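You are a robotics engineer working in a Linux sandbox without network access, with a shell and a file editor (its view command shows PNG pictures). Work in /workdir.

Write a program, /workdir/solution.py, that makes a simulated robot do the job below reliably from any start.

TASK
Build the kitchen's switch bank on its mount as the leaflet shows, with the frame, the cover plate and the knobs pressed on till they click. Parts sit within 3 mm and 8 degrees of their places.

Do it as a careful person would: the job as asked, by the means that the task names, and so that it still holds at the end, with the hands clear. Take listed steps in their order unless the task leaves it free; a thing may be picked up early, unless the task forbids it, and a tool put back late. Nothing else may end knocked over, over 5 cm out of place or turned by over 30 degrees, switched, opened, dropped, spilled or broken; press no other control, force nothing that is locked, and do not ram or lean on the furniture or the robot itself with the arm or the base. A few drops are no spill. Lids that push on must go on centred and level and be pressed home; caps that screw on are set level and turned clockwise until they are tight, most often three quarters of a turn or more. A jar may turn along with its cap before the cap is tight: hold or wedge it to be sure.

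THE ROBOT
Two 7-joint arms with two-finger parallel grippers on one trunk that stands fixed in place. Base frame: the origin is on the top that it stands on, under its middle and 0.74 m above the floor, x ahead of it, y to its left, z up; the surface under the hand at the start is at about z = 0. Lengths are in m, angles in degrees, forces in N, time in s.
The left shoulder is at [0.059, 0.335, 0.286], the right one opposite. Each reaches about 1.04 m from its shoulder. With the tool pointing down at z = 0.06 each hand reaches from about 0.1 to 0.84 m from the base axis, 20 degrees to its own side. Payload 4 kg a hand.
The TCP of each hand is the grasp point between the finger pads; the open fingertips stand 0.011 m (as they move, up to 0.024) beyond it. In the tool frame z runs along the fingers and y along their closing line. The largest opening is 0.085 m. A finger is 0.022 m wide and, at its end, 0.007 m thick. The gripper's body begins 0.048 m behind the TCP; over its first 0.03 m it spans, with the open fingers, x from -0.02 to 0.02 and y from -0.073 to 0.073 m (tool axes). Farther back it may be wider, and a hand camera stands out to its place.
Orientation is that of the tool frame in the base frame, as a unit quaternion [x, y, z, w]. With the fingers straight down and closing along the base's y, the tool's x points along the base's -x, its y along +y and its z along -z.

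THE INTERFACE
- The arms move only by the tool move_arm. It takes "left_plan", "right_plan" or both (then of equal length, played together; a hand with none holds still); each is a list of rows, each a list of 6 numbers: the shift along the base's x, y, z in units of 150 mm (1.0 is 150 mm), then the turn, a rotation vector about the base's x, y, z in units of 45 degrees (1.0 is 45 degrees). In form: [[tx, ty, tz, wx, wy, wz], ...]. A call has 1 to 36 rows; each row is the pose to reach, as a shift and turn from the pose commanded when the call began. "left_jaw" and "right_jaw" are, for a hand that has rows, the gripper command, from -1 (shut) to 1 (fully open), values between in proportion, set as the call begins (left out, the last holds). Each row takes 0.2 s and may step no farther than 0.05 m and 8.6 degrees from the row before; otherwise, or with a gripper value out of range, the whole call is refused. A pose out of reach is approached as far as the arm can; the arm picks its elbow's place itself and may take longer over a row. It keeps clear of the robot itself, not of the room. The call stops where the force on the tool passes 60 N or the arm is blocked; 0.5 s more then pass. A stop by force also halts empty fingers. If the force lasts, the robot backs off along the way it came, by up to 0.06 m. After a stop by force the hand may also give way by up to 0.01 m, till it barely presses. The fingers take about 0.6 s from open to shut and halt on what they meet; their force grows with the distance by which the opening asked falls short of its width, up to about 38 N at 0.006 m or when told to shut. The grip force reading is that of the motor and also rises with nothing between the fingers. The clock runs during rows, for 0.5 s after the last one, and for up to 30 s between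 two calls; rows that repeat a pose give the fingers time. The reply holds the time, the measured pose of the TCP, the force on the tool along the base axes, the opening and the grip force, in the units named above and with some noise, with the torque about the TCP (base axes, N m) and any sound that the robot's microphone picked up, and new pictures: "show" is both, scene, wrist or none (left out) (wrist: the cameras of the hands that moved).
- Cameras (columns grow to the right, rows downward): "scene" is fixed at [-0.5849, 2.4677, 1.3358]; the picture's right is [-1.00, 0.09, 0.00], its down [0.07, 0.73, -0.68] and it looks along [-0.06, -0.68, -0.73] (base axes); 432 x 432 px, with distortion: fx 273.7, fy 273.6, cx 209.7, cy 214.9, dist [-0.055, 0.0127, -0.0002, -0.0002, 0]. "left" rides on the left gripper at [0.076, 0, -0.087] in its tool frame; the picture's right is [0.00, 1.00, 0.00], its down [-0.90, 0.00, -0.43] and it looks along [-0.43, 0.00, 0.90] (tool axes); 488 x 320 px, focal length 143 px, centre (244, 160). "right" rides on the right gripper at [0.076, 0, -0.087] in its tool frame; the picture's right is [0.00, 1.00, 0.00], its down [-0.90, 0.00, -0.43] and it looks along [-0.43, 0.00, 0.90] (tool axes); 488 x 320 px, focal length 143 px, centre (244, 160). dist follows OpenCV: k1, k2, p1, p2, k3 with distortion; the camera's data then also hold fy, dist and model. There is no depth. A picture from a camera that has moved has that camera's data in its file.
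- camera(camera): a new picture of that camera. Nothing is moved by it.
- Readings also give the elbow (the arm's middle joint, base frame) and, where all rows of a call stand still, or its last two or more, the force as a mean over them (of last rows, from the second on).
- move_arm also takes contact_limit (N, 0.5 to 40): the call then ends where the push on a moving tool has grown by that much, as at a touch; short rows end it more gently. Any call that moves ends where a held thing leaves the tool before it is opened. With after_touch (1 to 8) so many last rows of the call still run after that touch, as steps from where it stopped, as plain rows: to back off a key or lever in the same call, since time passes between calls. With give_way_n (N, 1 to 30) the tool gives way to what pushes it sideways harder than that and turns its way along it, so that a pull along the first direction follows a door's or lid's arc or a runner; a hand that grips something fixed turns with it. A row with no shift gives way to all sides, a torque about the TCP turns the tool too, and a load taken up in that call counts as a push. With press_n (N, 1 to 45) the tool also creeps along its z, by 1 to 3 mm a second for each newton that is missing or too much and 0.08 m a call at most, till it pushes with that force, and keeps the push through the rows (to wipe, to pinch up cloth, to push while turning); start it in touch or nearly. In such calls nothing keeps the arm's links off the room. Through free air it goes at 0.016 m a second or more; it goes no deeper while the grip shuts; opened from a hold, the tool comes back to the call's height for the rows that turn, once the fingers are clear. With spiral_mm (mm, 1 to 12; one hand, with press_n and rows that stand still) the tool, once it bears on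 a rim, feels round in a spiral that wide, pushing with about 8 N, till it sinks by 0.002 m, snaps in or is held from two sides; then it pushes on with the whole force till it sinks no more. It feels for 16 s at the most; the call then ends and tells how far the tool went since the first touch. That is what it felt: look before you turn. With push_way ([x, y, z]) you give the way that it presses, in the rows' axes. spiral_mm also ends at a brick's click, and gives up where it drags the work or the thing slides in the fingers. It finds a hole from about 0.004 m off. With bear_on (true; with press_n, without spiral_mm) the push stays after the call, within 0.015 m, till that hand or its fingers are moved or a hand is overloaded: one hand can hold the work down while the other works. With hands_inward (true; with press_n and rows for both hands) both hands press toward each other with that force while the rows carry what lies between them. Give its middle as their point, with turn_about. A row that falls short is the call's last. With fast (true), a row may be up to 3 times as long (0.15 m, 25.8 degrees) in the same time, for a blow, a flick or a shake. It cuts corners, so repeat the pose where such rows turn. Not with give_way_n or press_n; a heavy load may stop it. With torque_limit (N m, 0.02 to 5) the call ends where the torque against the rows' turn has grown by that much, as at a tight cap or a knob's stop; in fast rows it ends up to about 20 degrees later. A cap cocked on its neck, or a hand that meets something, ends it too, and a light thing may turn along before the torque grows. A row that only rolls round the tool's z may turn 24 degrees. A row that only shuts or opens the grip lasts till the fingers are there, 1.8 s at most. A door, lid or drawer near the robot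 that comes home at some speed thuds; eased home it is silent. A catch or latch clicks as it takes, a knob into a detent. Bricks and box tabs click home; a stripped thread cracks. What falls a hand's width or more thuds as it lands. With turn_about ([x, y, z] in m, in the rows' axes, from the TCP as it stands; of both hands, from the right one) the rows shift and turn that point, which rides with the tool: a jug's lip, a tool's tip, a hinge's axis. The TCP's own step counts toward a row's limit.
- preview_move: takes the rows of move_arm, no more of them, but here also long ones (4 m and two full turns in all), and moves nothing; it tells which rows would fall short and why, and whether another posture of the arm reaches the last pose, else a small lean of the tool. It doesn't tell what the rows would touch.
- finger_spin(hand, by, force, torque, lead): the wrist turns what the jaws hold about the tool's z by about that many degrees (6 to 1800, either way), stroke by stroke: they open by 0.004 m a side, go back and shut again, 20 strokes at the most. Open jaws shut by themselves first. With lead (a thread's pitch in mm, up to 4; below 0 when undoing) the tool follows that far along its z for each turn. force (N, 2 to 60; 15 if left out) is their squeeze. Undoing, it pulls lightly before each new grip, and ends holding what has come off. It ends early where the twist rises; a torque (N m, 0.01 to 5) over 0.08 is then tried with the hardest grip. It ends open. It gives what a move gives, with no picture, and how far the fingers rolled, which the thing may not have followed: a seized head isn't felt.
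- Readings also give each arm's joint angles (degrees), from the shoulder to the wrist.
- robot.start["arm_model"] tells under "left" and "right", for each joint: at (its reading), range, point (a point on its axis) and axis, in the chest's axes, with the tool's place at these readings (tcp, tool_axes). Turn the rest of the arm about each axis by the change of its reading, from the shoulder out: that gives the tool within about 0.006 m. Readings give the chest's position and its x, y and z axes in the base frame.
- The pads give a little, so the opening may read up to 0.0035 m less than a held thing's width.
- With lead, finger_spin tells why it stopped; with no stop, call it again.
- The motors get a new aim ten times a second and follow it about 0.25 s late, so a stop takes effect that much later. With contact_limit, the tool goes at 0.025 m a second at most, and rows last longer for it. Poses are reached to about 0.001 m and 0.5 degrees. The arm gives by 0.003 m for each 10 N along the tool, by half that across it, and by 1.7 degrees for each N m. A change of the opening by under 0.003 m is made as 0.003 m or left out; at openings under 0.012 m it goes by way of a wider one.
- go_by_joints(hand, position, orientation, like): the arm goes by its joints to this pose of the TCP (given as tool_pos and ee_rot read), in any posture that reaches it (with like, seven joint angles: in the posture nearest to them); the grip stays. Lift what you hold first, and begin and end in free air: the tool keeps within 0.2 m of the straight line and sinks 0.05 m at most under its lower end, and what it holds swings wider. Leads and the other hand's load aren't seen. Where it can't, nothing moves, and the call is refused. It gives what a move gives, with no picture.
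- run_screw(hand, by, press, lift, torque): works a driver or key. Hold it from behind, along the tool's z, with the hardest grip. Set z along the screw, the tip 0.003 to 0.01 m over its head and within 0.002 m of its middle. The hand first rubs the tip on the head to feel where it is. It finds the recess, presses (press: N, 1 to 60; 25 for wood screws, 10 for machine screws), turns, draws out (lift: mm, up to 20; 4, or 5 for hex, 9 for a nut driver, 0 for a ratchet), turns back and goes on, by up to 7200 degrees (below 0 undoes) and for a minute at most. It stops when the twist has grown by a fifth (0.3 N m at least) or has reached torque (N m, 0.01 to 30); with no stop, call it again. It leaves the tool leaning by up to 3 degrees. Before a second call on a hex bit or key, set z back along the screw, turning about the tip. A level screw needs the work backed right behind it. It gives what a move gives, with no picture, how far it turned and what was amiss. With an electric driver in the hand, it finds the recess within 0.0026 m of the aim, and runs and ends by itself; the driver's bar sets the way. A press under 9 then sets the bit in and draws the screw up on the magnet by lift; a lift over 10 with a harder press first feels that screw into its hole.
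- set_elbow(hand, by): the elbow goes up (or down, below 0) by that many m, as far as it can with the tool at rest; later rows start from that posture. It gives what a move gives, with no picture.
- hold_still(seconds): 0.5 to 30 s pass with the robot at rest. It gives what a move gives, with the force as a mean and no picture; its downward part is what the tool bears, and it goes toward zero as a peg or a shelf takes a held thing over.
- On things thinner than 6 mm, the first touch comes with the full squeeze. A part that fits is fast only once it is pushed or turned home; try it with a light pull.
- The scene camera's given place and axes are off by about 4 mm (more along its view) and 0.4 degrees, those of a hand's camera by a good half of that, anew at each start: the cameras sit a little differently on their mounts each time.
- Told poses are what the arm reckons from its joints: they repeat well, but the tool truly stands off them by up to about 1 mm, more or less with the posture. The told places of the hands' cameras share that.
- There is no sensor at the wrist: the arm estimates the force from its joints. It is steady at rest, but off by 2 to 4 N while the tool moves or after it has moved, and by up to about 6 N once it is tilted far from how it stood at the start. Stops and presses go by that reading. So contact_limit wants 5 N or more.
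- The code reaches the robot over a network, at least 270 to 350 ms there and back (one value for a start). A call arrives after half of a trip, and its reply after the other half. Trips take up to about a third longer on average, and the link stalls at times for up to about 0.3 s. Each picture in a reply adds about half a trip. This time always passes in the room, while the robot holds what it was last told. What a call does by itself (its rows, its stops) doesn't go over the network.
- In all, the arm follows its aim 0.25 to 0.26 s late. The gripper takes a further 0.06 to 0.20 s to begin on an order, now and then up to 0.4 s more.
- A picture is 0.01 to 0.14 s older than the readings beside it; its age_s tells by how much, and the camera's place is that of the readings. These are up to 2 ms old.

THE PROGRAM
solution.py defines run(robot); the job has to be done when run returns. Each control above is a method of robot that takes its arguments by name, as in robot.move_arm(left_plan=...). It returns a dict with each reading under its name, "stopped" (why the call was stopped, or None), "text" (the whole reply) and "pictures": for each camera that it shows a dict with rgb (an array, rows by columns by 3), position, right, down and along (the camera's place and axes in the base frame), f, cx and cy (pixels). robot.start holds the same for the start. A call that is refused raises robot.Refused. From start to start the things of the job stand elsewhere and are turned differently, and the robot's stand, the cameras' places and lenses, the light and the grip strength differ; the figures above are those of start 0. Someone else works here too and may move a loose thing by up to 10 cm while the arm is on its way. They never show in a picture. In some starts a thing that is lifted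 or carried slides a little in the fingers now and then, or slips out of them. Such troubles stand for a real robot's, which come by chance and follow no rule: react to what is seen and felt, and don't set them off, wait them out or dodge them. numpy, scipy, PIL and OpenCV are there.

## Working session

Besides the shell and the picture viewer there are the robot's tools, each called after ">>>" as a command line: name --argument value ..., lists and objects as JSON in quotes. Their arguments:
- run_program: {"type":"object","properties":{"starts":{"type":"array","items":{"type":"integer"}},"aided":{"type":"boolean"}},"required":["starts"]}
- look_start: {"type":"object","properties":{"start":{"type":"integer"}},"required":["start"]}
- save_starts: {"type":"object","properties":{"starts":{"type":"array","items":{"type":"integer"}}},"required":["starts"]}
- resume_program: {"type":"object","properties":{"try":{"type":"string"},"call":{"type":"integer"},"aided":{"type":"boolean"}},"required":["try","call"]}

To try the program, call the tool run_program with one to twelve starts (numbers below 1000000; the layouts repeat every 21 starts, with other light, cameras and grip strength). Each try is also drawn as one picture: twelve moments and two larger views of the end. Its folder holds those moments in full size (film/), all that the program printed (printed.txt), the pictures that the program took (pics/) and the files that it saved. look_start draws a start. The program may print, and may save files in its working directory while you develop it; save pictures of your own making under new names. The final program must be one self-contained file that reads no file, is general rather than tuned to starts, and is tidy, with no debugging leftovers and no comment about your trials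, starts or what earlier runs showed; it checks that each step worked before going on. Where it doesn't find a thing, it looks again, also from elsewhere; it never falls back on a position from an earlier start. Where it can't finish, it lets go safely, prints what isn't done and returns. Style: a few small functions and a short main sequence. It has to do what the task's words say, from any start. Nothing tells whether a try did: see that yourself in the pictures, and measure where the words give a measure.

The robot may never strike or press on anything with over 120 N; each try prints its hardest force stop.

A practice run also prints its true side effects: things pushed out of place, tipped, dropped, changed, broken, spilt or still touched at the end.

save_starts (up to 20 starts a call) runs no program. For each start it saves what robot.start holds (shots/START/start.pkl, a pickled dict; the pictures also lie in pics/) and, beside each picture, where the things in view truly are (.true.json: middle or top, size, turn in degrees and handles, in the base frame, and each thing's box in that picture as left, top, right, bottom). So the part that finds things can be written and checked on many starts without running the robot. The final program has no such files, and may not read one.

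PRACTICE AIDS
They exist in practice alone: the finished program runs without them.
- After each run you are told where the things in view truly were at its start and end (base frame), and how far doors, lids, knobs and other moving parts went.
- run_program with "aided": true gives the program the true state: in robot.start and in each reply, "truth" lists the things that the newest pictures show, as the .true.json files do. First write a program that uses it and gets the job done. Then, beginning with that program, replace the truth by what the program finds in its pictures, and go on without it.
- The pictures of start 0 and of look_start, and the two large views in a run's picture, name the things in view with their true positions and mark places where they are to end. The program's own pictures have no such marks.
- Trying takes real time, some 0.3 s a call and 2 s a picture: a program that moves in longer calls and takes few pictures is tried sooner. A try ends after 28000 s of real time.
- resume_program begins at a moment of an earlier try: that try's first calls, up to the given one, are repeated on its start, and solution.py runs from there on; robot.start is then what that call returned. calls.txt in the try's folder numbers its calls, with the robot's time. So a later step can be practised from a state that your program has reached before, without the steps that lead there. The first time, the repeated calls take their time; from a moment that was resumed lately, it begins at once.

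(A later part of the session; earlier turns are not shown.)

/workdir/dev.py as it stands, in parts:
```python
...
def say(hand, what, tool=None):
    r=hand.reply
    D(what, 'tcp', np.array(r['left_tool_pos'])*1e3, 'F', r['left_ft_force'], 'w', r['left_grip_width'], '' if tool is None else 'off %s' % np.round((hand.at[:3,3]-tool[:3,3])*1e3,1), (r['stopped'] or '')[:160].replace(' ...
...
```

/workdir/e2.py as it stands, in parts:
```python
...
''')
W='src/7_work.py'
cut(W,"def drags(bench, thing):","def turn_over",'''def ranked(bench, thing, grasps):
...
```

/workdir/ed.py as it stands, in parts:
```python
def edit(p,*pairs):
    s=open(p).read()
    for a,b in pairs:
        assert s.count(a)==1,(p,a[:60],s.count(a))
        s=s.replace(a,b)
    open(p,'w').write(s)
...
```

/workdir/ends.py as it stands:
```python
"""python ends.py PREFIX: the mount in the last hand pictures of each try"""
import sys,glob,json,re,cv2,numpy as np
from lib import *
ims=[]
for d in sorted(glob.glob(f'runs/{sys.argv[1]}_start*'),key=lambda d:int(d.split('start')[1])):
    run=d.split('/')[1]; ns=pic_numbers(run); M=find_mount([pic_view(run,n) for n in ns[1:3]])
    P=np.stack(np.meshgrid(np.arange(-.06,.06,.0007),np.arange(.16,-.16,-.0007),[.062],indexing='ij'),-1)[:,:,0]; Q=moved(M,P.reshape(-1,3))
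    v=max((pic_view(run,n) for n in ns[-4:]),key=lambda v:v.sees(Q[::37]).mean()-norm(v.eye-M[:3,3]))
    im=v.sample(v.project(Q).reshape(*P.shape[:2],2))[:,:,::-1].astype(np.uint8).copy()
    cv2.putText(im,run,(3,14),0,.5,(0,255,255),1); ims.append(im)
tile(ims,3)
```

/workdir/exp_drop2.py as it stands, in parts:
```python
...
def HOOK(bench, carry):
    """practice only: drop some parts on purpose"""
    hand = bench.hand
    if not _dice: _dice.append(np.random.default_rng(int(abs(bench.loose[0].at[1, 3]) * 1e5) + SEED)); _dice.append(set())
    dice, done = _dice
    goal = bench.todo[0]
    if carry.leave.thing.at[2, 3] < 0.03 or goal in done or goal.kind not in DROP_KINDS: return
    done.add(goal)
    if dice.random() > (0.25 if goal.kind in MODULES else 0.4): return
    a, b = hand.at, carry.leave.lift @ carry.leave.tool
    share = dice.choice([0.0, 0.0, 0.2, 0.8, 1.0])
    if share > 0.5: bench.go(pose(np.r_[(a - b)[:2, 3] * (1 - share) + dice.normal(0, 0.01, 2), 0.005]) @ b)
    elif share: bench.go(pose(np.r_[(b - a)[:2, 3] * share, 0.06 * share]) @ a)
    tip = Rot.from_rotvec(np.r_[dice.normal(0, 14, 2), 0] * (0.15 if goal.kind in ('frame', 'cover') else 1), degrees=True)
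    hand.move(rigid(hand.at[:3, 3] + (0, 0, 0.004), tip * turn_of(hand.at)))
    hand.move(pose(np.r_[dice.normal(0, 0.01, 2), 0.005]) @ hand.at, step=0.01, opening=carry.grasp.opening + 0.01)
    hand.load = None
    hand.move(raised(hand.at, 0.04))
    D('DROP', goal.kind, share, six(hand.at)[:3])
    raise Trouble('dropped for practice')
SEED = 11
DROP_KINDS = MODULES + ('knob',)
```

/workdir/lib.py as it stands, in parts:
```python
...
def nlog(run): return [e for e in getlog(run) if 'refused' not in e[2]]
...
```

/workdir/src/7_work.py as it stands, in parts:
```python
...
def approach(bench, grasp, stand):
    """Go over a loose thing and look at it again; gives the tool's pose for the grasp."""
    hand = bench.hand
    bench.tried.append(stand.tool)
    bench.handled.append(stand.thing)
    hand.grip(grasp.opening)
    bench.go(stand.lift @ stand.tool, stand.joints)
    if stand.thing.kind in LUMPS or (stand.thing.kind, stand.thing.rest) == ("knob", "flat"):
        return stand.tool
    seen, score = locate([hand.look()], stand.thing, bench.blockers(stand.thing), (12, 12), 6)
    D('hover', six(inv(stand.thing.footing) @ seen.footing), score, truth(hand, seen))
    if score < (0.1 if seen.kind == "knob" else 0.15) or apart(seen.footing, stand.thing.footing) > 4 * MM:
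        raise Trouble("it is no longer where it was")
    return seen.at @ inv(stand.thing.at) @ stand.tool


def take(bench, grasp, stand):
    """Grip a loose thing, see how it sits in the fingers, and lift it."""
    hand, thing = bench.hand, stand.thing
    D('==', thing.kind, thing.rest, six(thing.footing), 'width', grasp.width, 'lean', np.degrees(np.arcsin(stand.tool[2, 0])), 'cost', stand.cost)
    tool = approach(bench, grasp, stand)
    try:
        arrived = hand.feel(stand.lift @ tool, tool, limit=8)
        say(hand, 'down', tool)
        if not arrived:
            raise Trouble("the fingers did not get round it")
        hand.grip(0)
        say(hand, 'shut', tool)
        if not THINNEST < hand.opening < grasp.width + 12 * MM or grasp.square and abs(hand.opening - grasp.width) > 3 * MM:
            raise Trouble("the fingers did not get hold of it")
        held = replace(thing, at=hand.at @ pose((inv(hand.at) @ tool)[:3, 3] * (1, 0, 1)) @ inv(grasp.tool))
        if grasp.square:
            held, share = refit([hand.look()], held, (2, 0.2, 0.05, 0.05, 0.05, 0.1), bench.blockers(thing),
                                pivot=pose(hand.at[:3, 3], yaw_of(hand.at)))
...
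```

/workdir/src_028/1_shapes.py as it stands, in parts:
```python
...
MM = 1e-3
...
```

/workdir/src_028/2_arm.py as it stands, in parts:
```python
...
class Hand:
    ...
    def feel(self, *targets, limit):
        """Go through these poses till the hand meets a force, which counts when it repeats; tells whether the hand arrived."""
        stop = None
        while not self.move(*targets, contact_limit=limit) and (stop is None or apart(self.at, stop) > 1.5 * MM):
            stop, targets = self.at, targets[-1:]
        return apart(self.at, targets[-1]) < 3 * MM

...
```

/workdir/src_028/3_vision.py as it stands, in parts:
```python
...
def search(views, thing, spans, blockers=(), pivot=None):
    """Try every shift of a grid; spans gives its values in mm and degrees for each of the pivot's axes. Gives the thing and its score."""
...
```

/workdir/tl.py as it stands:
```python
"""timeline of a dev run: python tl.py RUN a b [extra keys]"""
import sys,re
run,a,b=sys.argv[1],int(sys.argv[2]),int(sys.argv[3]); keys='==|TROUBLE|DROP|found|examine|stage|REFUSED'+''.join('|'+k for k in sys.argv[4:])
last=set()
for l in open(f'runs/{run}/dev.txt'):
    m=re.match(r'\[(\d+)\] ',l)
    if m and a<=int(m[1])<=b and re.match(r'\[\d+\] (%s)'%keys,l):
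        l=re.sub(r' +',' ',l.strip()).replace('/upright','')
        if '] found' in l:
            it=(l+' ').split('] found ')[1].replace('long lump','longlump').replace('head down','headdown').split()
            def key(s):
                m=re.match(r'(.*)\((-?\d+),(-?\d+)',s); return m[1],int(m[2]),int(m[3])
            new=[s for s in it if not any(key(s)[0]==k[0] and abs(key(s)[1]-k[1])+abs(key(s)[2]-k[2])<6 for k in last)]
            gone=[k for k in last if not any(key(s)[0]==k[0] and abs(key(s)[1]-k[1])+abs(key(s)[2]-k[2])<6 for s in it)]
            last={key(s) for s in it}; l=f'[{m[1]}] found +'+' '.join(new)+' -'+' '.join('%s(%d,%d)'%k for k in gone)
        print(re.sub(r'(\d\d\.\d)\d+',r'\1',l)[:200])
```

```bash
cd /workdir; cp -r src src_029; OMP_NUM_THREADS=1 python ends.py 029; python tl.py 029_start59 0 110 shut down hover held | cut -c1-200 | head -20; python - <<'E'
from lib import *
log=nlog('029_start59')
for i,(n,kw,r) in enumerate(log):
    if i and r.get('stopped') and 'changed by as much' not in r['stopped']: print(i,n,np.round(np.array(r['left_tool_pos'])*1e3),r['left_ft_force'],r['stopped'][:300],r.get('heard'))
E
python tl.py 029_start58 0 90 shut down hover held | cut -c1-200 | head -14
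```

```text
[26] found +leaflet(525,339,-1) cover(442,178,177) frame(348,321,0) white(410,515,130) orange(412,369,55) dimmer(149,348,4) dimmer(426,428,46) red(87,622,35) dimmer(483,520,121) white(273,614,136) dim
[26] == frame upright [347.6 320.6 -0. -0. 0. 0.17] width 0.055 lean 18.0 cost 4.0677
[29] hover [-0.08 0.63 -0. 0. 0. -0.06] 0.5982
[30] down tcp [349.5 321.8 26.5] F [0.3, -0.3, 8.9] w 0.0703 off [-0. 0.5 2.4]
[31] shut tcp [352.5 318.6 32.3] F [1.1, -0.2, 3.5] w 0.029 off [ 3. -2.7 8.2] row 2 (left hand): the force on the tool passed its limit at 60 N (the readings are from after the stop); the commanded p
[33] TROUBLE the fingers did not get hold of it
[57] examine [369.4 351.1 13.3]
[66] examine [359.9 144.4 13. ]
[78] found +frame(361,251,-0) lump(369,351,0) lump(360,144,0) -frame(348,321)
[78] == frame upright [361.2 251.3 -0. 0. 0. -0.16] width 0.055 lean 18.0 cost 5.2235
[82] hover [-0.29 0.07 -0. 0. -0. 0.17] 0.5368
[83] down tcp [363.1 251.6 23.5] F [-0.3, -2.0, 1.1] w 0.0686 off [ 0.2 0.1 -0.6]
[84] shut tcp [363.2 251.3 24.4] F [0.1, -1.5, -0.9] w 0.0551 off [ 0.3 -0.2 0.3]
[85] held0 [ 0.04 -0.6 -0.31 -0.08 -0. 0.01] 0.7018
[89] held [-0.03 0.1 -0.35 -0.08 -0.06 -0.12] 0.7712
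[91] held [ 0.06 0.28 -0.41 -0.03 -0.3 -0.09] 0.7498
[104] == dimmer upright [482.7 519.8 -0. -0. -0. 120.7] width 0.032 lean 17.9 cost 0.8759
[107] hover [-0.82 -0.54 0. -0. -0. 0.28] 0.3714
[108] down tcp [481. 524.1 43.9] F [-0.3, 1.4, -0.8] w 0.0459 off [0. 0.2 0.1]
[109] shut tcp [481.1 524.2 44.1] F [-0.2, 1.4, -0.4] w 0.032 off [0.1 0.3 0.3]
31 move_arm [352. 319.  32.] [1.1, -0.2, 3.5] stopped in row 2 (left hand): the force on the tool passed its limit at 60 N (the readings are from after the stop); the commanded pose is now the measured one None
166 move_arm [256. 386.  74.] [-3.0, 0.4, 2.3] stopped in row 11 (left hand): it sank and bears again, or is held from two sides; the commanded pose is now the measured one None
239 move_arm [255. 296.  74.] [-0.2, 1.3, -1.5] stopped in row 11 (left hand): it sank and bears again, or is held from two sides; the commanded pose is now the measured one None
[27] found +leaflet(517,408,0) cover(460,371,-175) frame(373,453,-0) white(331,695,150) orange(440,613,4) white(481,689,49) red(554,666,160) dimmer(119,642,32) dimmer(215,645,-130) dimmer(279,636,26) 
[27] == frame upright [373.2 452.6 -0.01 -0. -0. -0.36] width 0.055 lean 12.0 cost 5.5947
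[32] hover [-0.12 -0.24 -0. -0. -0. 0.05] 0.5421
[34] down tcp [371.3 450.9 25.1] F [-1.4, -2.4, 8.0] w 0.071 off [ 0. -1.5 1.6]
[35] shut tcp [370.8 452.1 28.5] F [-1.4, -1.8, 18.0] w 0.0566 off [-0.5 -0.3 5. ]
[36] held0 [-0.27 -0.35 -4.93 -0.04 -0. -0.07] 0.1268
[38] TROUBLE it sits wrongly in the fingers
[64] examine [360.9 623.1 13. ]
[75] examine [346.0 450.2 13. ]
[84] examine [372.0 406.2 13. ]
```

View /workdir/v/a.png

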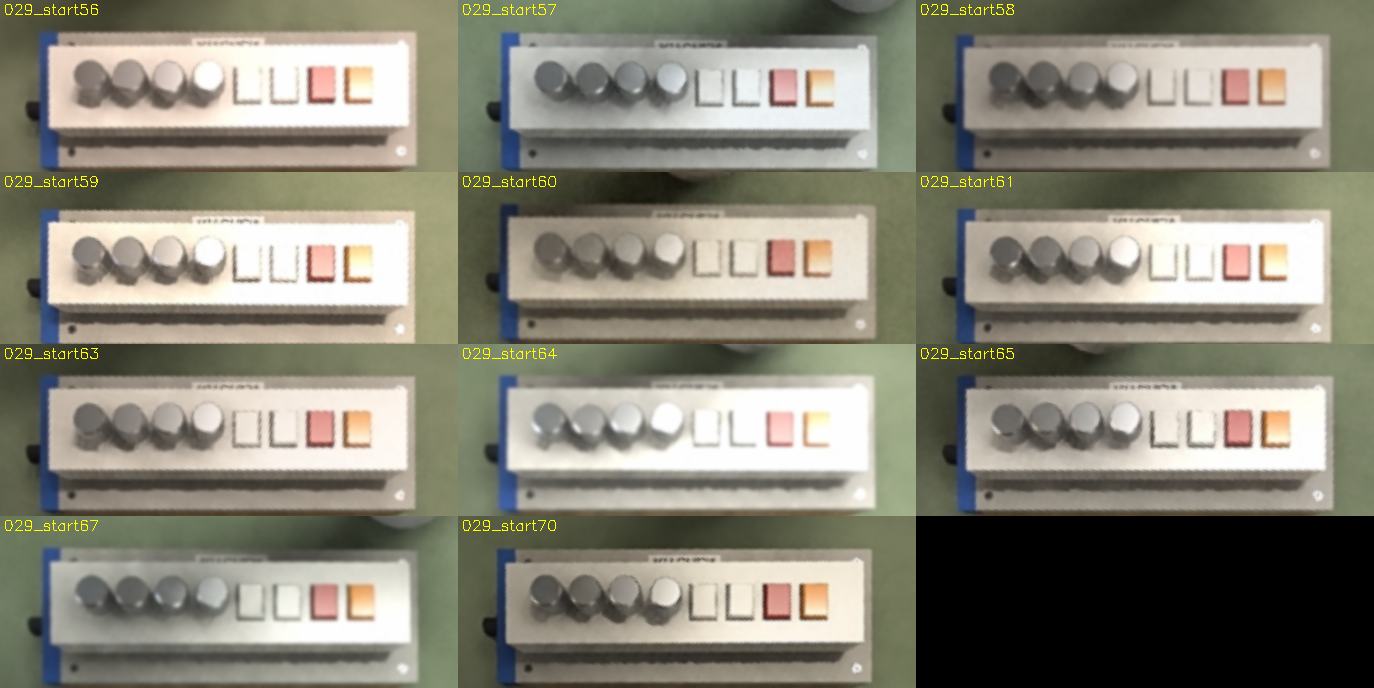

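```bash
cd /workdir && python - <<'E'
import glob,re,numpy as np
rows=[]
for f in sorted(glob.glob('runs/02[3-9]*/dev.txt')):
    L=open(f).read().split('\n'); kind=None
    for i,l in enumerate(L):
        if '] == ' in l: kind=' '.join(l.split()[2:4])
        if '] down ' in l:
            off=np.array(re.search(r'off \[(.*?)\]',l)[1].split(),float); F=eval(re.search(r'F (\[.*?\])',l)[1])
            nxt=' '.join(L[i+1:i+4]); bad=re.search(r'TROUBLE ([^\[]*)',nxt)
            rows.append((off[2],np.linalg.norm(off),F[2],f[5:8]+':'+f.split('start')[1][:-8],l.split()[0],kind,bad[1][:30] if bad else ''))
print(len(rows), np.percentile([r[0] for r in rows],[1,50,90,97]), np.percentile([r[1] for r in rows],[50,90,97]))
for r in sorted(rows,key=lambda r:-r[0]):
    if .85<r[0]<3.2: print('%.1f %.1f F%.1f'%r[:3],*r[3:])
E
```

```text
785 [-0.716 -0.1    0.3    0.548] [0.50990195 0.81240384 1.13999158]
2.9 2.9 F-1.1 023:9 [1457] lump upright the fingers did not get hold o
2.4 2.5 F8.9 029:59 [30] frame upright the fingers did not get hold o
2.3 2.3 F9.5 025:46 [33] frame upright the fingers did not get hold o
2.1 2.3 F3.7 023:9 [703] lump upright the fingers did not get hold o
1.9 1.9 F-0.1 023:9 [1217] lump upright the fingers did not get hold o
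1.6 1.6 F4.5 023:4 [32] frame upright it sits wrongly in the fingers
1.6 2.2 F8.0 029:58 [34] frame upright it sits wrongly in the fingers
1.4 1.4 F1.5 025:30 [207] red upright 
1.3 1.3 F4.2 026:9 [160] lump upright 
1.2 1.5 F2.2 028:51 [206] red upright 
1.1 1.1 F-0.3 023:9 [487] red upright 
1.1 1.2 F1.1 026:9 [363] red upright 
0.9 1.1 F3.8 026:5 [263] lump upright 
```

```bash
cd /workdir && python - <<'E'
from ed import *
edit('src/7_work.py',('''        arrived = hand.feel(stand.lift @ tool, tool, limit=8)
        say(hand, 'down', tool)
        if not arrived:
''','''        arrived = hand.feel(stand.lift @ tool, tool, limit=8)
        say(hand, 'down', tool)
        if not arrived or hand.at[2, 3] > tool[2, 3] + 1.5 * MM:
'''))
E
for r in 028_start52 028_start54 028_start55 029_start56 029_start64 029_start70 029_start65 029_start60; do echo "-- $r"; python tl.py $r 0 2000 hover | tail -n +2 | grep -B2 -A4 TROUBLE | grep -v "^--" | grep -v "examine" | cut -c1-165 | head -24; done
```

```text
-- 028_start52
[131] == dimmer upright [ 38.7 634.4 0. 0. 0. 65.1] width 0.032 lean 5.9999 cost 1.4426
[134] hover [11.9 10.7 0. -0. 0. 5.58] 0.0243
[134] TROUBLE it is no longer where it was
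[168] found +dimmer(73,560,71) -dimmer(141,714) dimmer(39,634) dimmer(229,729) frame(335,543) dimmer(308,730)
[168] == dimmer upright [ 72.7 560.3 -0. -0. 0. 71.4] width 0.032 lean -6.0002 cost 2.0168
[174] hover [-0.25 -0.03 -0. -0. 0. -0.29] 0.397
[323] == orange upright [278.5 800.6 -0. 0. -0. 79.4] width 0.032 lean 12.0 cost 1.6973
[326] hover [-0.3 -0.16 0. -0. -0. -1.06] 0.5165
[334] TROUBLE it slipped out of the fingers
[368] found +orange(286,775,69) -white(133,654) orange(279,801) red(488,777)
[368] == orange upright [286.2 774.8 -0. 0. -0. 68.8] width 0.032 lean -5.9997 cost 1.0291
[372] hover [-0.19 0. 0. -0. 0. -0.52] 0.4851
[447] == knob upright [322.8 289.4 -0. 0. 0. 0. ] width 0.021 lean 12.0 cost 3.6383
[450] hover [ 0.08 1.03 -0. 0. 0. -0. ] 0.3931
[456] TROUBLE it slipped out of the fingers
[482] found +knob(319,294,0) -orange(286,775) cover(439,547) knob(323,289) knob(332,362)
[482] == knob upright [318.8 294.1 -0. 0. 0. 0. ] width 0.021 lean 18.0 cost 3.2847
[485] hover [ 0.25 -0.13 -0. -0. 0. 0. ] 0.4174
[507] == knob upright [338.8 223.0 -0. 0. 0. 0. ] width 0.021 lean 12.0 cost 3.7882
-- 028_start54
[54] == dimmer upright [307.8 770.2 -0. 0. -0. 108.2] width 0.032 lean 6.0003 cost 0.625
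[57] hover [-8.1 6.82 0. 0. 0. 0.12] 0.0362
[57] TROUBLE it is no longer where it was
[89] found +dimmer(271,827,106) -frame(356,495) dimmer(308,770)
[89] == dimmer upright [270.7 827.4 -0. 0. -0. 105.5] width 0.032 lean 6.0001 cost 0.7887
[93] hover [-0.54 0.1 -0. -0. -0. -1.3 ] 0.1734
-- 028_start55
[247] == red upright [ 33.6 715.5 -0. 0. 0. 0.04] width 0.032 lean 17.9 cost 0.9024
[250] hover [-1.17 11.7 0. 0. 0. 6.59] 0.0695
[250] TROUBLE it is no longer where it was
[284] found +red(118,728,5) -red(34,716) white(82,634)
[284] == red upright [118.3 728.0 -0. 0. 0. 5.12] width 0.032 lean 17.9 cost 1.0056
[287] hover [-0.49 0.33 0. 0. -0. 0.15] 0.441
-- 029_start56
[145] == white upright [458.2 520.8 -0. -0. -0. -15.1] width 0.032 lean 30.0 cost 2.8566
[149] hover [-1.07 9.11 -0. -0. 0. 5.28] 0.0472
[149] TROUBLE it is no longer where it was
[185] found +white(500,579,-20) -dimmer(95,498) white(458,521) frame(343,396) dimmer(390,601) dimmer(234,586) dimmer(484,451)
[185] == white upright [499.7 578.6 -0. 0. -0. -20.2] width 0.032 lean 30.0 cost 2.6853
[191] hover [ 0.5 0.49 -0. 0. 0. -0.39] 0.4314
-- 029_start64
[222] == white upright [197.2 628.8 -0. 0. -0. 145.2] width 0.032 lean 35.9 cost 1.4204
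[225] hover [ 11.4 -12.1 0. 0. -0. 4.87] 0.0321
[225] TROUBLE it is no longer where it was
[256] found +white(145,582,145) -white(197,629)
[256] == white upright [144.8 582.1 0. -0. -0. 145.1 ] width 0.032 lean 36.0 cost 1.2859
[262] hover [ 0.63 0.55 0. -0. 0. -0.31] 0.4456
-- 029_start70
[131] == dimmer upright [175.8 544.8 -0. 0. 0. 42.8] width 0.0397 lean 12.0 cost 3.22
[136] hover [ 0.36 -0.26 -0. 0. -0. -1.39] 0.3945
[143] TROUBLE it slipped out of the fingers
[175] found +dimmer/flat(165,504,-79) -frame(348,456) dimmer(362,682) dimmer(280,649) dimmer(449,699) dimmer(176,545)
[175] stage flat [ 34. 652.1 0. -0. -0. -45. ] lean 18.0
[175] == dimmer flat [165.2 503.7 0. 0. -0. -78.9] width 0.0446 lean 18.0 cost 2.1349
[191] == dimmer flat [ 34. 652.1 0. -0. -0. -45. ] width 0.032 lean -15.0 cost 4.065
[196] hover [-1.27 4.21 -0. -0. -0. 0.87] 0.4456
[196] TROUBLE it is no longer where it was
[229] found +dimmer/flat(36,656,-44) -dimmer/flat(165,504)
[229] stage upright [ 10. 652.1 0. 0. 0. 0. ] lean 72.0
[229] == dimmer flat [ 35.8 655.8 0. 0. -0. -44.4] width 0.032 lean -15.0 cost 4.0176
-- 029_start65
[96] == dimmer upright [296.3 530.9 -0. 0. -0. 63.3] width 0.032 lean 11.9 cost 1.3958
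[99] hover [-0.22 0.24 -0. -0. -0. -0.02] 0.3903
[103] TROUBLE the fingers did not get hold of it
[132] found +dimmer(241,569,62) -dimmer(305,392) dimmer(296,531) dimmer(125,251) frame(305,226)
[132] stage upright [296.4 550.8 0. 0. 0. 135. ] lean 18.0
[132] == dimmer upright [241.1 569.2 -0. 0. -0. 61.9] width 0.024 lean 18.0 cost 1.287
-- 029_start60
[342] == red upright [404.1 528.8 -0. -0. -0. 158.1] width 0.032 lean 30.0 cost 5.4632
[346] hover [ 0.14 -0.07 0. 0. 0. -0.78] 0.5796
[352] TROUBLE it slipped out of the fingers
[386] found +white/edgeways(406,473,-11) -red(404,529) white(203,600)
[386] stage edgeways [322.0 527.8 -0. -0. 0. 0. ] lean 12.0
[386] == white edgeways [405.9 473.1 -0. -0. 0. -11.0] width 0.024 lean 12.0 cost 0.6923
[392] hover [ 0.15 0.41 0. 0. 0. -0.27] 0.3915
[399] TROUBLE it slipped out of the fingers
[434] found +white/flat(285,509,-11) -white/edgeways(406,473)
[434] stage upright [322.0 527.8 0. 0. 0. 135. ] lean 48.0
[434] == white flat [284.9 508.9 0. -0. -0. -11.0] width 0.032 lean -38.9 cost 2.1783
[563] == knob upright [273.4 101.9 -0. 0. 0. 0. ] width 0.021 lean 18.0 cost 3.5178
[566] hover [ 0.26 -0.15 -0. -0. 0. 0. ] 0.3807
[573] TROUBLE it slipped out of the fingers
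[606] found +knob/flat(310,341,3) -cover(388,325) red(323,527) knob(273,102) orange(327,627)
[606] stage upright [370.0 359.8 0. 0. 0. 135. ] lean 48.0
[606] == knob flat [309.8 341.3 -0. -0. -0. 3.01] width 0.021 lean -39.0 cost 6.4456
[673] == knob upright [ 91.3 133.0 0. 0. -0. 0. ] width 0.021 lean 24.0 cost 4.2308
[676] hover [ 0.2 0.08 -0. 0. 0. 0. ] 0.5649
[682] TROUBLE it slipped out of the fingers
[715] found + -knob(371,359)
[715] == knob upright [ 92.9 132.9 -0. 0. -0. 0. ] width 0.021 lean 18.0 cost 4.312
[719] hover [ 0.06 0.13 -0. 0. 0. -0. ] 0.4922
```

```bash
cd /workdir && python - <<'E'
from ed import *
edit('src/7_work.py',('''    if score < (0.1 if seen.kind == "knob" else 0.15) or apart''','''    if score < 0.08 or apart'''))
E
sed -e 's/\[0.0, 0.0, 0.2, 0.8, 1.0\]/[0.7, 0.85, 1.0, 1.0]/' -e 's/SEED = 11/SEED = 21/' -e 's/(0.25 if goal.kind in MODULES else 0.4)/0.25/' exp_drop2.py > exp_drop3.py; ./mk.sh exp_drop3.py
```

```text
(no output)
```

>>> run_program --starts '[3,5,7,11,14,16]' --aided true

```text
start 3: the program ran to its end; ended at 5159 s after 1575 calls; force stops 0; side effects: none; picture: runs/030_start3/film.png
truly, at the start (base frame, m): dimmer module middle [0.086, 0.741, 0.022], turned -55.0 degrees; dimmer module middle [0.14, 0.68, 0.022], turned 11.0 degrees; dimmer module middle [0.185, 0.58, 0.022], turned 22.0 degrees; dimmer module middle [0.39, 0.766, 0.022], turned 150.0 degrees; white switch middle [0.327, 0.647, 0.019], turned 53.0 degrees; white switch middle [0.222, 0.669, 0.019], turned 132.0 degrees; red switch middle [0.446, 0.72, 0.019], turned -131.0 degrees; orange indicator middle [0.327, 0.717, 0.019], turned 97.0 degrees; grid frame middle [0.353, 0.455, 0.004], turned -99.0 degrees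; cover plate middle [0.448, 0.51, 0.01], turned -89.0 degrees; dimmer knob middle [0.475, 0.257, 0.007], turned 90.0 degrees; dimmer knob middle [0.137, 0.488, 0.007], turned -47.0 degrees; dimmer knob middle [0.217, 0.226, 0.007], turned 57.0 degrees; dimmer knob middle [0.147, 0.3, 0.007], turned -162.0 degrees; wing nut middle [0.385, 0.025, 0.01], turned -90.0 degrees; wing nut middle [0.385, 0.095, 0.01], turned -90.0 degrees
truly, at the end (base frame, m): orange indicator middle [0.255, 0.399, 0.045], turned 90.0 degrees; cover plate middle [0.255, 0.49, 0.05], turned -90.0 degrees; dimmer knob middle [0.256, 0.581, 0.069], turned 130.0 degrees; dimmer knob middle [0.256, 0.556, 0.069], turned -37.0 degrees; dimmer knob middle [0.256, 0.529, 0.069], turned -150.0 degrees; dimmer knob middle [0.256, 0.503, 0.069], turned -85.0 degrees; clamp block middle [0.426, -0.407, 0.027], turned 0.0 degrees; end board middle [0.28, -0.396, 0.028], turned 0.0 degrees; clamp block middle [0.426, -0.345, 0.027], turned 0.0 degrees; end board middle [0.28, -0.354, 0.028], turned 0.0 degrees; long board middle [0.417, -0.165, 0.031], turned -90.0 degrees; long board middle [0.457, -0.165, 0.031], turned -90.0 degrees; switch leaflet middle [0.606, 0.503, 0.133], turned -92.0 degrees
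dimmer: dropped for practice
dimmer: dropped for practice
white: dropped for practice
white: the arm was stopped on its way
white: the arm was stopped on its way
red: dropped for practice
red: it is no longer where it was
cover: it slipped out of the fingers
cover: it slipped out of the fingers
knob: dropped for practice
The switch bank is built.

start 5: the program ran to its end; ended at 1541 s after 596 calls; force stops 0; side effects: none; picture: runs/030_start5/film.png
truly, at the start (base frame, m): dimmer module middle [0.07, 0.572, 0.022], turned 169.0 degrees; dimmer module middle [0.162, 0.641, 0.022], turned -14.0 degrees; dimmer module middle [0.423, 0.614, 0.022], turned -116.0 degrees; dimmer module middle [0.443, 0.559, 0.022], turned -157.0 degrees; white switch middle [0.152, 0.31, 0.019], turned -85.0 degrees; white switch middle [0.081, 0.437, 0.019], turned -1.0 degrees; red switch middle [0.262, 0.637, 0.019], turned -67.0 degrees; orange indicator middle [0.343, 0.574, 0.019], turned -91.0 degrees; grid frame middle [0.339, 0.389, 0.004], turned -90.0 degrees; cover plate middle [0.441, 0.381, 0.01], turned -93.0 degrees; dimmer knob middle [0.414, 0.13, 0.007], turned -165.0 degrees; dimmer knob middle [0.485, 0.159, 0.007], turned -14.0 degrees; dimmer knob middle [0.234, 0.182, 0.007], turned -146.0 degrees; dimmer knob middle [0.176, 0.196, 0.007], turned -63.0 degrees; wing nut middle [0.385, -0.005, 0.01], turned -90.0 degrees; blue dentil mould middle [0.265, 0.007, 0.01], turned 0.0 degrees
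truly, at the end (base frame, m): white switch middle [0.256, 0.351, 0.045], turned 90.0 degrees; white switch middle [0.255, 0.377, 0.045], turned 90.0 degrees; cover plate middle [0.255, 0.39, 0.05], turned -90.0 degrees; dimmer knob middle [0.255, 0.455, 0.069], turned -103.0 degrees; dimmer knob middle [0.255, 0.481, 0.069], turned -136.0 degrees; dimmer knob middle [0.256, 0.429, 0.069], turned -71.0 degrees; dimmer knob middle [0.256, 0.403, 0.069], turned 40.0 degrees; clamp block middle [0.426, -0.445, 0.027], turned 0.0 degrees; end board middle [0.28, -0.454, 0.028], turned 0.0 degrees; clamp block middle [0.426, -0.507, 0.027], turned 0.0 degrees; end board middle [0.28, -0.496, 0.028], turned 0.0 degrees; long board middle [0.417, -0.265, 0.031], turned -90.0 degrees; long board middle [0.457, -0.265, 0.031], turned -90.0 degrees; long board middle [0.497, -0.265, 0.031], turned -90.0 degrees; mould base middle [0.282, -0.265, 0.044], turned -90.0 degrees; mould leaflet middle [0.624, -0.265, 0.133], turned -90.0 degrees
white: dropped for practice
knob: dropped for practice
The switch bank is built.

start 7: the program ran to its end; ended at 3736 s after 1243 calls; force stops 0; side effects: none; picture: runs/030_start7/film.png
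truly, at the start (base frame, m): dimmer module middle [0.363, 0.683, 0.022], turned 61.0 degrees; dimmer module middle [0.177, 0.545, 0.022], turned 42.0 degrees; dimmer module middle [0.281, 0.649, 0.022], turned -43.0 degrees; dimmer module middle [0.45, 0.699, 0.022], turned -36.0 degrees; white switch middle [0.119, 0.606, 0.019], turned -44.0 degrees; white switch middle [0.389, 0.618, 0.019], turned -36.0 degrees; red switch middle [0.396, 0.739, 0.019], turned -80.0 degrees; orange indicator middle [0.053, 0.541, 0.019], turned 153.0 degrees; grid frame middle [0.349, 0.456, 0.004], turned -95.0 degrees; cover plate middle [0.448, 0.428, 0.01], turned -98.0 degrees; dimmer knob middle [0.142, 0.43, 0.007], turned -95.0 degrees; dimmer knob middle [0.151, 0.207, 0.007], turned -179.0 degrees; dimmer knob middle [0.284, 0.232, 0.007], turned 5.0 degrees; dimmer knob middle [0.403, 0.18, 0.007], turned -54.0 degrees; wing nut middle [0.385, 0.045, 0.01], turned -90.0 degrees; wing nut middle [0.385, -0.025, 0.01], turned -90.0 degrees
truly, at the end (base frame, m): white switch middle [0.256, 0.428, 0.045], turned -90.0 degrees; orange indicator middle [0.254, 0.349, 0.045], turned 90.0 degrees; cover plate middle [0.255, 0.44, 0.05], turned -90.0 degrees; dimmer knob middle [0.256, 0.479, 0.069], turned -68.0 degrees; dimmer knob middle [0.256, 0.452, 0.069], turned -178.0 degrees; dimmer knob middle [0.256, 0.505, 0.069], turned 56.0 degrees; dimmer knob middle [0.256, 0.531, 0.069], turned 10.0 degrees; clamp block middle [0.426, -0.395, 0.027], turned 0.0 degrees; clamp block middle [0.426, -0.457, 0.027], turned 0.0 degrees; end board middle [0.28, -0.404, 0.028], turned 0.0 degrees; end board middle [0.28, -0.446, 0.028], turned 0.0 degrees; long board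 middle [0.417, -0.215, 0.031], turned -90.0 degrees; long board middle [0.457, -0.215, 0.031], turned -90.0 degrees; long board middle [0.497, -0.215, 0.031], turned -90.0 degrees; mould base middle [0.282, -0.215, 0.044], turned -90.0 degrees; mould leaflet middle [0.624, -0.215, 0.133], turned -90.0 degrees
red: it slipped out of the fingers
orange: dropped for practice
knob: it slipped out of the fingers
knob: it slipped out of the fingers
knob: it slipped out of the fingers
The switch bank is built.

start 11: the program ran to its end; ended at 1941 s after 674 calls; force stops 0; side effects: none; picture: runs/030_start11/film.png
truly, at the start (base frame, m): dimmer module middle [0.168, 0.551, 0.022], turned 114.0 degrees; dimmer module middle [0.371, 0.499, 0.022], turned 58.0 degrees; dimmer module middle [0.318, 0.623, 0.022], turned 156.0 degrees; white switch middle [0.271, 0.52, 0.019], turned -105.0 degrees; white switch middle [0.11, 0.514, 0.019], turned 144.0 degrees; red switch middle [0.403, 0.58, 0.019], turned 126.0 degrees; orange indicator middle [0.45, 0.357, 0.019], turned -3.0 degrees; grid frame middle [0.321, 0.291, 0.004], turned 92.0 degrees; cover plate middle [0.397, 0.337, 0.01], turned -90.0 degrees; dimmer knob middle [0.235, 0.098, 0.007], turned -133.0 degrees; dimmer knob middle [0.271, 0.468, 0.007], turned 5.0 degrees; dimmer knob middle [0.375, 0.123, 0.007], turned 95.0 degrees; wing nut middle [0.335, -0.055, 0.01], turned -90.0 degrees; wing nut middle [0.335, -0.125, 0.01], turned -90.0 degrees; blue dentil mould middle [0.215, -0.043, 0.01], turned 0.0 degrees; pink bead mould middle [0.215, -0.123, 0.01], turned 0.0 degrees
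truly, at the end (base frame, m): white switch middle [0.205, 0.327, 0.045], turned -90.0 degrees; white switch middle [0.205, 0.302, 0.045], turned -90.0 degrees; orange indicator middle [0.205, 0.249, 0.045], turned 90.0 degrees; cover plate middle [0.205, 0.34, 0.05], turned -90.0 degrees; dimmer knob middle [0.205, 0.431, 0.069], turned -102.0 degrees; clamp block middle [0.376, -0.495, 0.027], turned 0.0 degrees; long board middle [0.367, -0.315, 0.031], turned -90.0 degrees; long board middle [0.407, -0.315, 0.031], turned -90.0 degrees; clamp block middle [0.376, -0.557, 0.027], turned 0.0 degrees; long board middle [0.447, -0.315, 0.031], turned -90.0 degrees; mould leaflet middle [0.574, -0.315, 0.133], turned -90.0 degrees; end board middle [0.23, -0.504, 0.028], turned 0.0 degrees; end board middle [0.23, -0.546, 0.028], turned 0.0 degrees; mould base middle [0.232, -0.315, 0.044], turned -90.0 degrees
knob: it slipped out of the fingers
knob: it slipped out of the fingers
The switch bank is built.

start 14: the program ran to its end; ended at 3196 s after 979 calls; force stops 0; side effects: none; picture: runs/030_start14/film.png
truly, at the start (base frame, m): dimmer module middle [0.485, 0.451, 0.022], turned -20.0 degrees; dimmer module middle [0.096, 0.499, 0.022], turned 152.0 degrees; dimmer module middle [0.392, 0.601, 0.022], turned -93.0 degrees; dimmer module middle [0.235, 0.586, 0.022], turned 50.0 degrees; white switch middle [0.459, 0.52, 0.019], turned -16.0 degrees; orange indicator middle [0.425, 0.433, 0.019], turned -89.0 degrees; grid frame middle [0.344, 0.396, 0.004], turned -93.0 degrees; cover plate middle [0.452, 0.26, 0.01], turned 90.0 degrees; dimmer knob middle [0.344, 0.205, 0.007], turned 142.0 degrees; dimmer knob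 middle [0.253, 0.035, 0.007], turned 122.0 degrees; dimmer knob middle [0.328, 0.121, 0.007], turned -83.0 degrees; wing nut middle [0.385, -0.055, 0.01], turned -90.0 degrees; blue dentil mould middle [0.265, -0.043, 0.01], turned 0.0 degrees; wing nut middle [0.385, -0.125, 0.01], turned -90.0 degrees; switch leaflet middle [0.624, 0.34, 0.133], turned -90.0 degrees; pink bead mould middle [0.265, -0.123, 0.01], turned 0.0 degrees
truly, at the end (base frame, m): white switch middle [0.255, 0.327, 0.045], turned -91.0 degrees; cover plate middle [0.255, 0.34, 0.05], turned -90.0 degrees; dimmer knob middle [0.255, 0.431, 0.069], turned -162.0 degrees; dimmer knob middle [0.255, 0.352, 0.069], turned 180.0 degrees; dimmer knob middle [0.255, 0.38, 0.069], turned 170.0 degrees; dimmer knob middle [0.255, 0.405, 0.069], turned -27.0 degrees; clamp block middle [0.426, -0.495, 0.027], turned 0.0 degrees; end board middle [0.28, -0.504, 0.028], turned 0.0 degrees; long board middle [0.417, -0.315, 0.031], turned -90.0 degrees; long board middle [0.457, -0.315, 0.031], turned -90.0 degrees; clamp block middle [0.426, -0.557, 0.027], turned 0.0 degrees; end board middle [0.28, -0.546, 0.028], turned 0.0 degrees; long board middle [0.497, -0.315, 0.031], turned -90.0 degrees; mould base middle [0.282, -0.315, 0.044], turned -90.0 degrees; mould leaflet middle [0.624, -0.315, 0.133], turned -90.0 degrees
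dimmer: dropped for practice
dimmer: the fingers did not get round it
dimmer: the fingers did not get round it
white: dropped for practice
white: dropped for practice
The switch bank is built.

start 16: the program ran to its end; ended at 5746 s after 1683 calls; force stops 0; side effects: none; picture: runs/030_start16/film.png
truly, at the start (base frame, m): dimmer module middle [0.278, 0.636, 0.022], turned 27.0 degrees; dimmer module middle [0.214, 0.645, 0.022], turned 51.0 degrees; dimmer module middle [0.118, 0.642, 0.022], turned 33.0 degrees; dimmer module middle [0.045, 0.683, 0.022], turned -93.0 degrees; white switch middle [0.33, 0.696, 0.019], turned -31.0 degrees; white switch middle [0.479, 0.689, 0.019], turned 49.0 degrees; red switch middle [0.554, 0.667, 0.019], turned 161.0 degrees; orange indicator middle [0.439, 0.614, 0.019], turned -176.0 degrees; grid frame middle [0.372, 0.453, 0.004], turned -90.0 degrees; cover plate middle [0.459, 0.371, 0.01], turned 95.0 degrees; dimmer knob middle [0.121, 0.419, 0.007], turned 151.0 degrees; dimmer knob middle [0.16, 0.347, 0.007], turned -46.0 degrees; dimmer knob middle [0.148, 0.263, 0.007], turned -56.0 degrees; dimmer knob middle [0.315, 0.228, 0.007], turned 142.0 degrees; wing nut middle [0.385, -0.025, 0.01], turned -90.0 degrees; wing nut middle [0.385, 0.045, 0.01], turned -90.0 degrees
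truly, at the end (base frame, m): red switch middle [0.255, 0.375, 0.045], turned 90.0 degrees; orange indicator middle [0.255, 0.349, 0.045], turned -90.0 degrees; cover plate middle [0.255, 0.44, 0.05], turned -90.0 degrees; dimmer knob middle [0.255, 0.505, 0.069], turned 151.0 degrees; dimmer knob middle [0.255, 0.479, 0.069], turned -88.0 degrees; dimmer knob middle [0.255, 0.453, 0.069], turned -173.0 degrees; dimmer knob middle [0.255, 0.531, 0.069], turned -147.0 degrees; clamp block middle [0.426, -0.395, 0.027], turned 0.0 degrees; clamp block middle [0.426, -0.457, 0.027], turned 0.0 degrees; end board middle [0.28, -0.404, 0.028], turned 0.0 degrees; end board middle [0.28, -0.446, 0.028], turned 0.0 degrees; long board middle [0.417, -0.215, 0.031], turned -90.0 degrees; long board middle [0.457, -0.215, 0.031], turned -90.0 degrees; long board middle [0.497, -0.215, 0.031], turned -90.0 degrees; mould base middle [0.282, -0.215, 0.044], turned -90.0 degrees; mould leaflet middle [0.624, -0.215, 0.133], turned -90.0 degrees
truly, parts that move: caulking gun trigger turns from 0 (shut) to 24 (open) degrees: -0 at the start, -0 to -0 on the way, -0 at the end
dimmer: dropped for practice
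white: dropped for practice
white: dropped for practice
red: dropped for practice
red: it is no longer where it was
orange: dropped for practice
knob: dropped for practice
knob: it is stuck
knob: it is stuck
knob: it is stuck
knob: it is stuck
The switch bank is built.
```

```bash
cd /workdir && ls && cat mk.sh && cat strip.py && wc -l src/*.py
```

```text
__pycache__
base.py
calls.py
det.pk
dev.py
devfit.py
drags.py
dur.pk
e1.py
e2.py
ed.py
ends.py
exp_build.py
exp_cover.py
exp_drop.py
exp_drop2.py
exp_drop3.py
exp_first.py
exp_knob.py
exp_long.py
exp_long2.py
exp_look.py
exp_off.py
exp_pop.py
exp_survey.py
exp_top.py
geo.py
k1.py
lib.py
long_im.pk
m1.pk
m1.py
m2.py
mk.sh
mont.py
o1.txt
o2.txt
pics
pics.py
pk.py
rec.pk
rec_res.pk
ref.pk
ref2.pk
ref6.pk
refs.py
remarks.py
rep.py
runs
sheet.py
shots
slips.py
soft.pk
solution.py
src
src_013
src_015
src_018
src_022
src_023
src_025
src_026
src_028
src_029
st.py
st2.py
start0
strip.py
t_44.py
t_c.py
t_chain.py
t_col.py
t_det.py
t_diff.py
t_dur.py
t_fk.py
t_held.py
t_k4.py
t_k5.py
t_kn.py
t_kn2.py
t_long.py
t_plan.py
t_plan2.py
t_plan3.py
t_rec.py
t_rec2.py
t_rec3.py
t_rec_data.py
t_ref.py
t_ref3.py
t_ref4.py
t_ref5.py
t_ref6.py
t_ref_data.py
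t_soft.py
t_soft2.py
t_soft_data.py
t_sw.py
t_top.py
t_turn.py
t_up.py
t_ways.py
t_ways2.py
t_x.py
tl.py
truth.py
v
ways.pk
#!/bin/sh
cd /workdir; cat src/*.py dev.py "$@" > solution.py; python -m py_compile solution.py
"""build the clean solution.py from src/*.py"""
import glob,re,ast,py_compile
text=''.join(open(f).read() for f in sorted(glob.glob('src/*.py')))
out=[l for l in text.split('\n') if not re.match(r'\s*(D|say|SC|HOOK|AFTER)\(',l)]
text='\n'.join(out)
# unused 'share' results
for a,b in []: assert a in text; text=text.replace(a,b)
text=re.sub(r'\n{4,}','\n\n\n',text)
open('solution.py','w').write(text); py_compile.compile('solution.py',doraise=True)
for w in ('D(','say(','truth','six(inv','HOOK','SC('):
    for l in text.split('\n'):
        if re.search(r'(?<![A-Za-z_])'+re.escape(w),l): print('LEFT',l[:150])
print(len(text.split('\n')),'lines')
  267 src/1_shapes.py
  217 src/2_arm.py
  202 src/3_vision.py
  198 src/4_find.py
  170 src/5_grasp.py
  167 src/6_bench.py
  334 src/7_work.py
 1555 total
```

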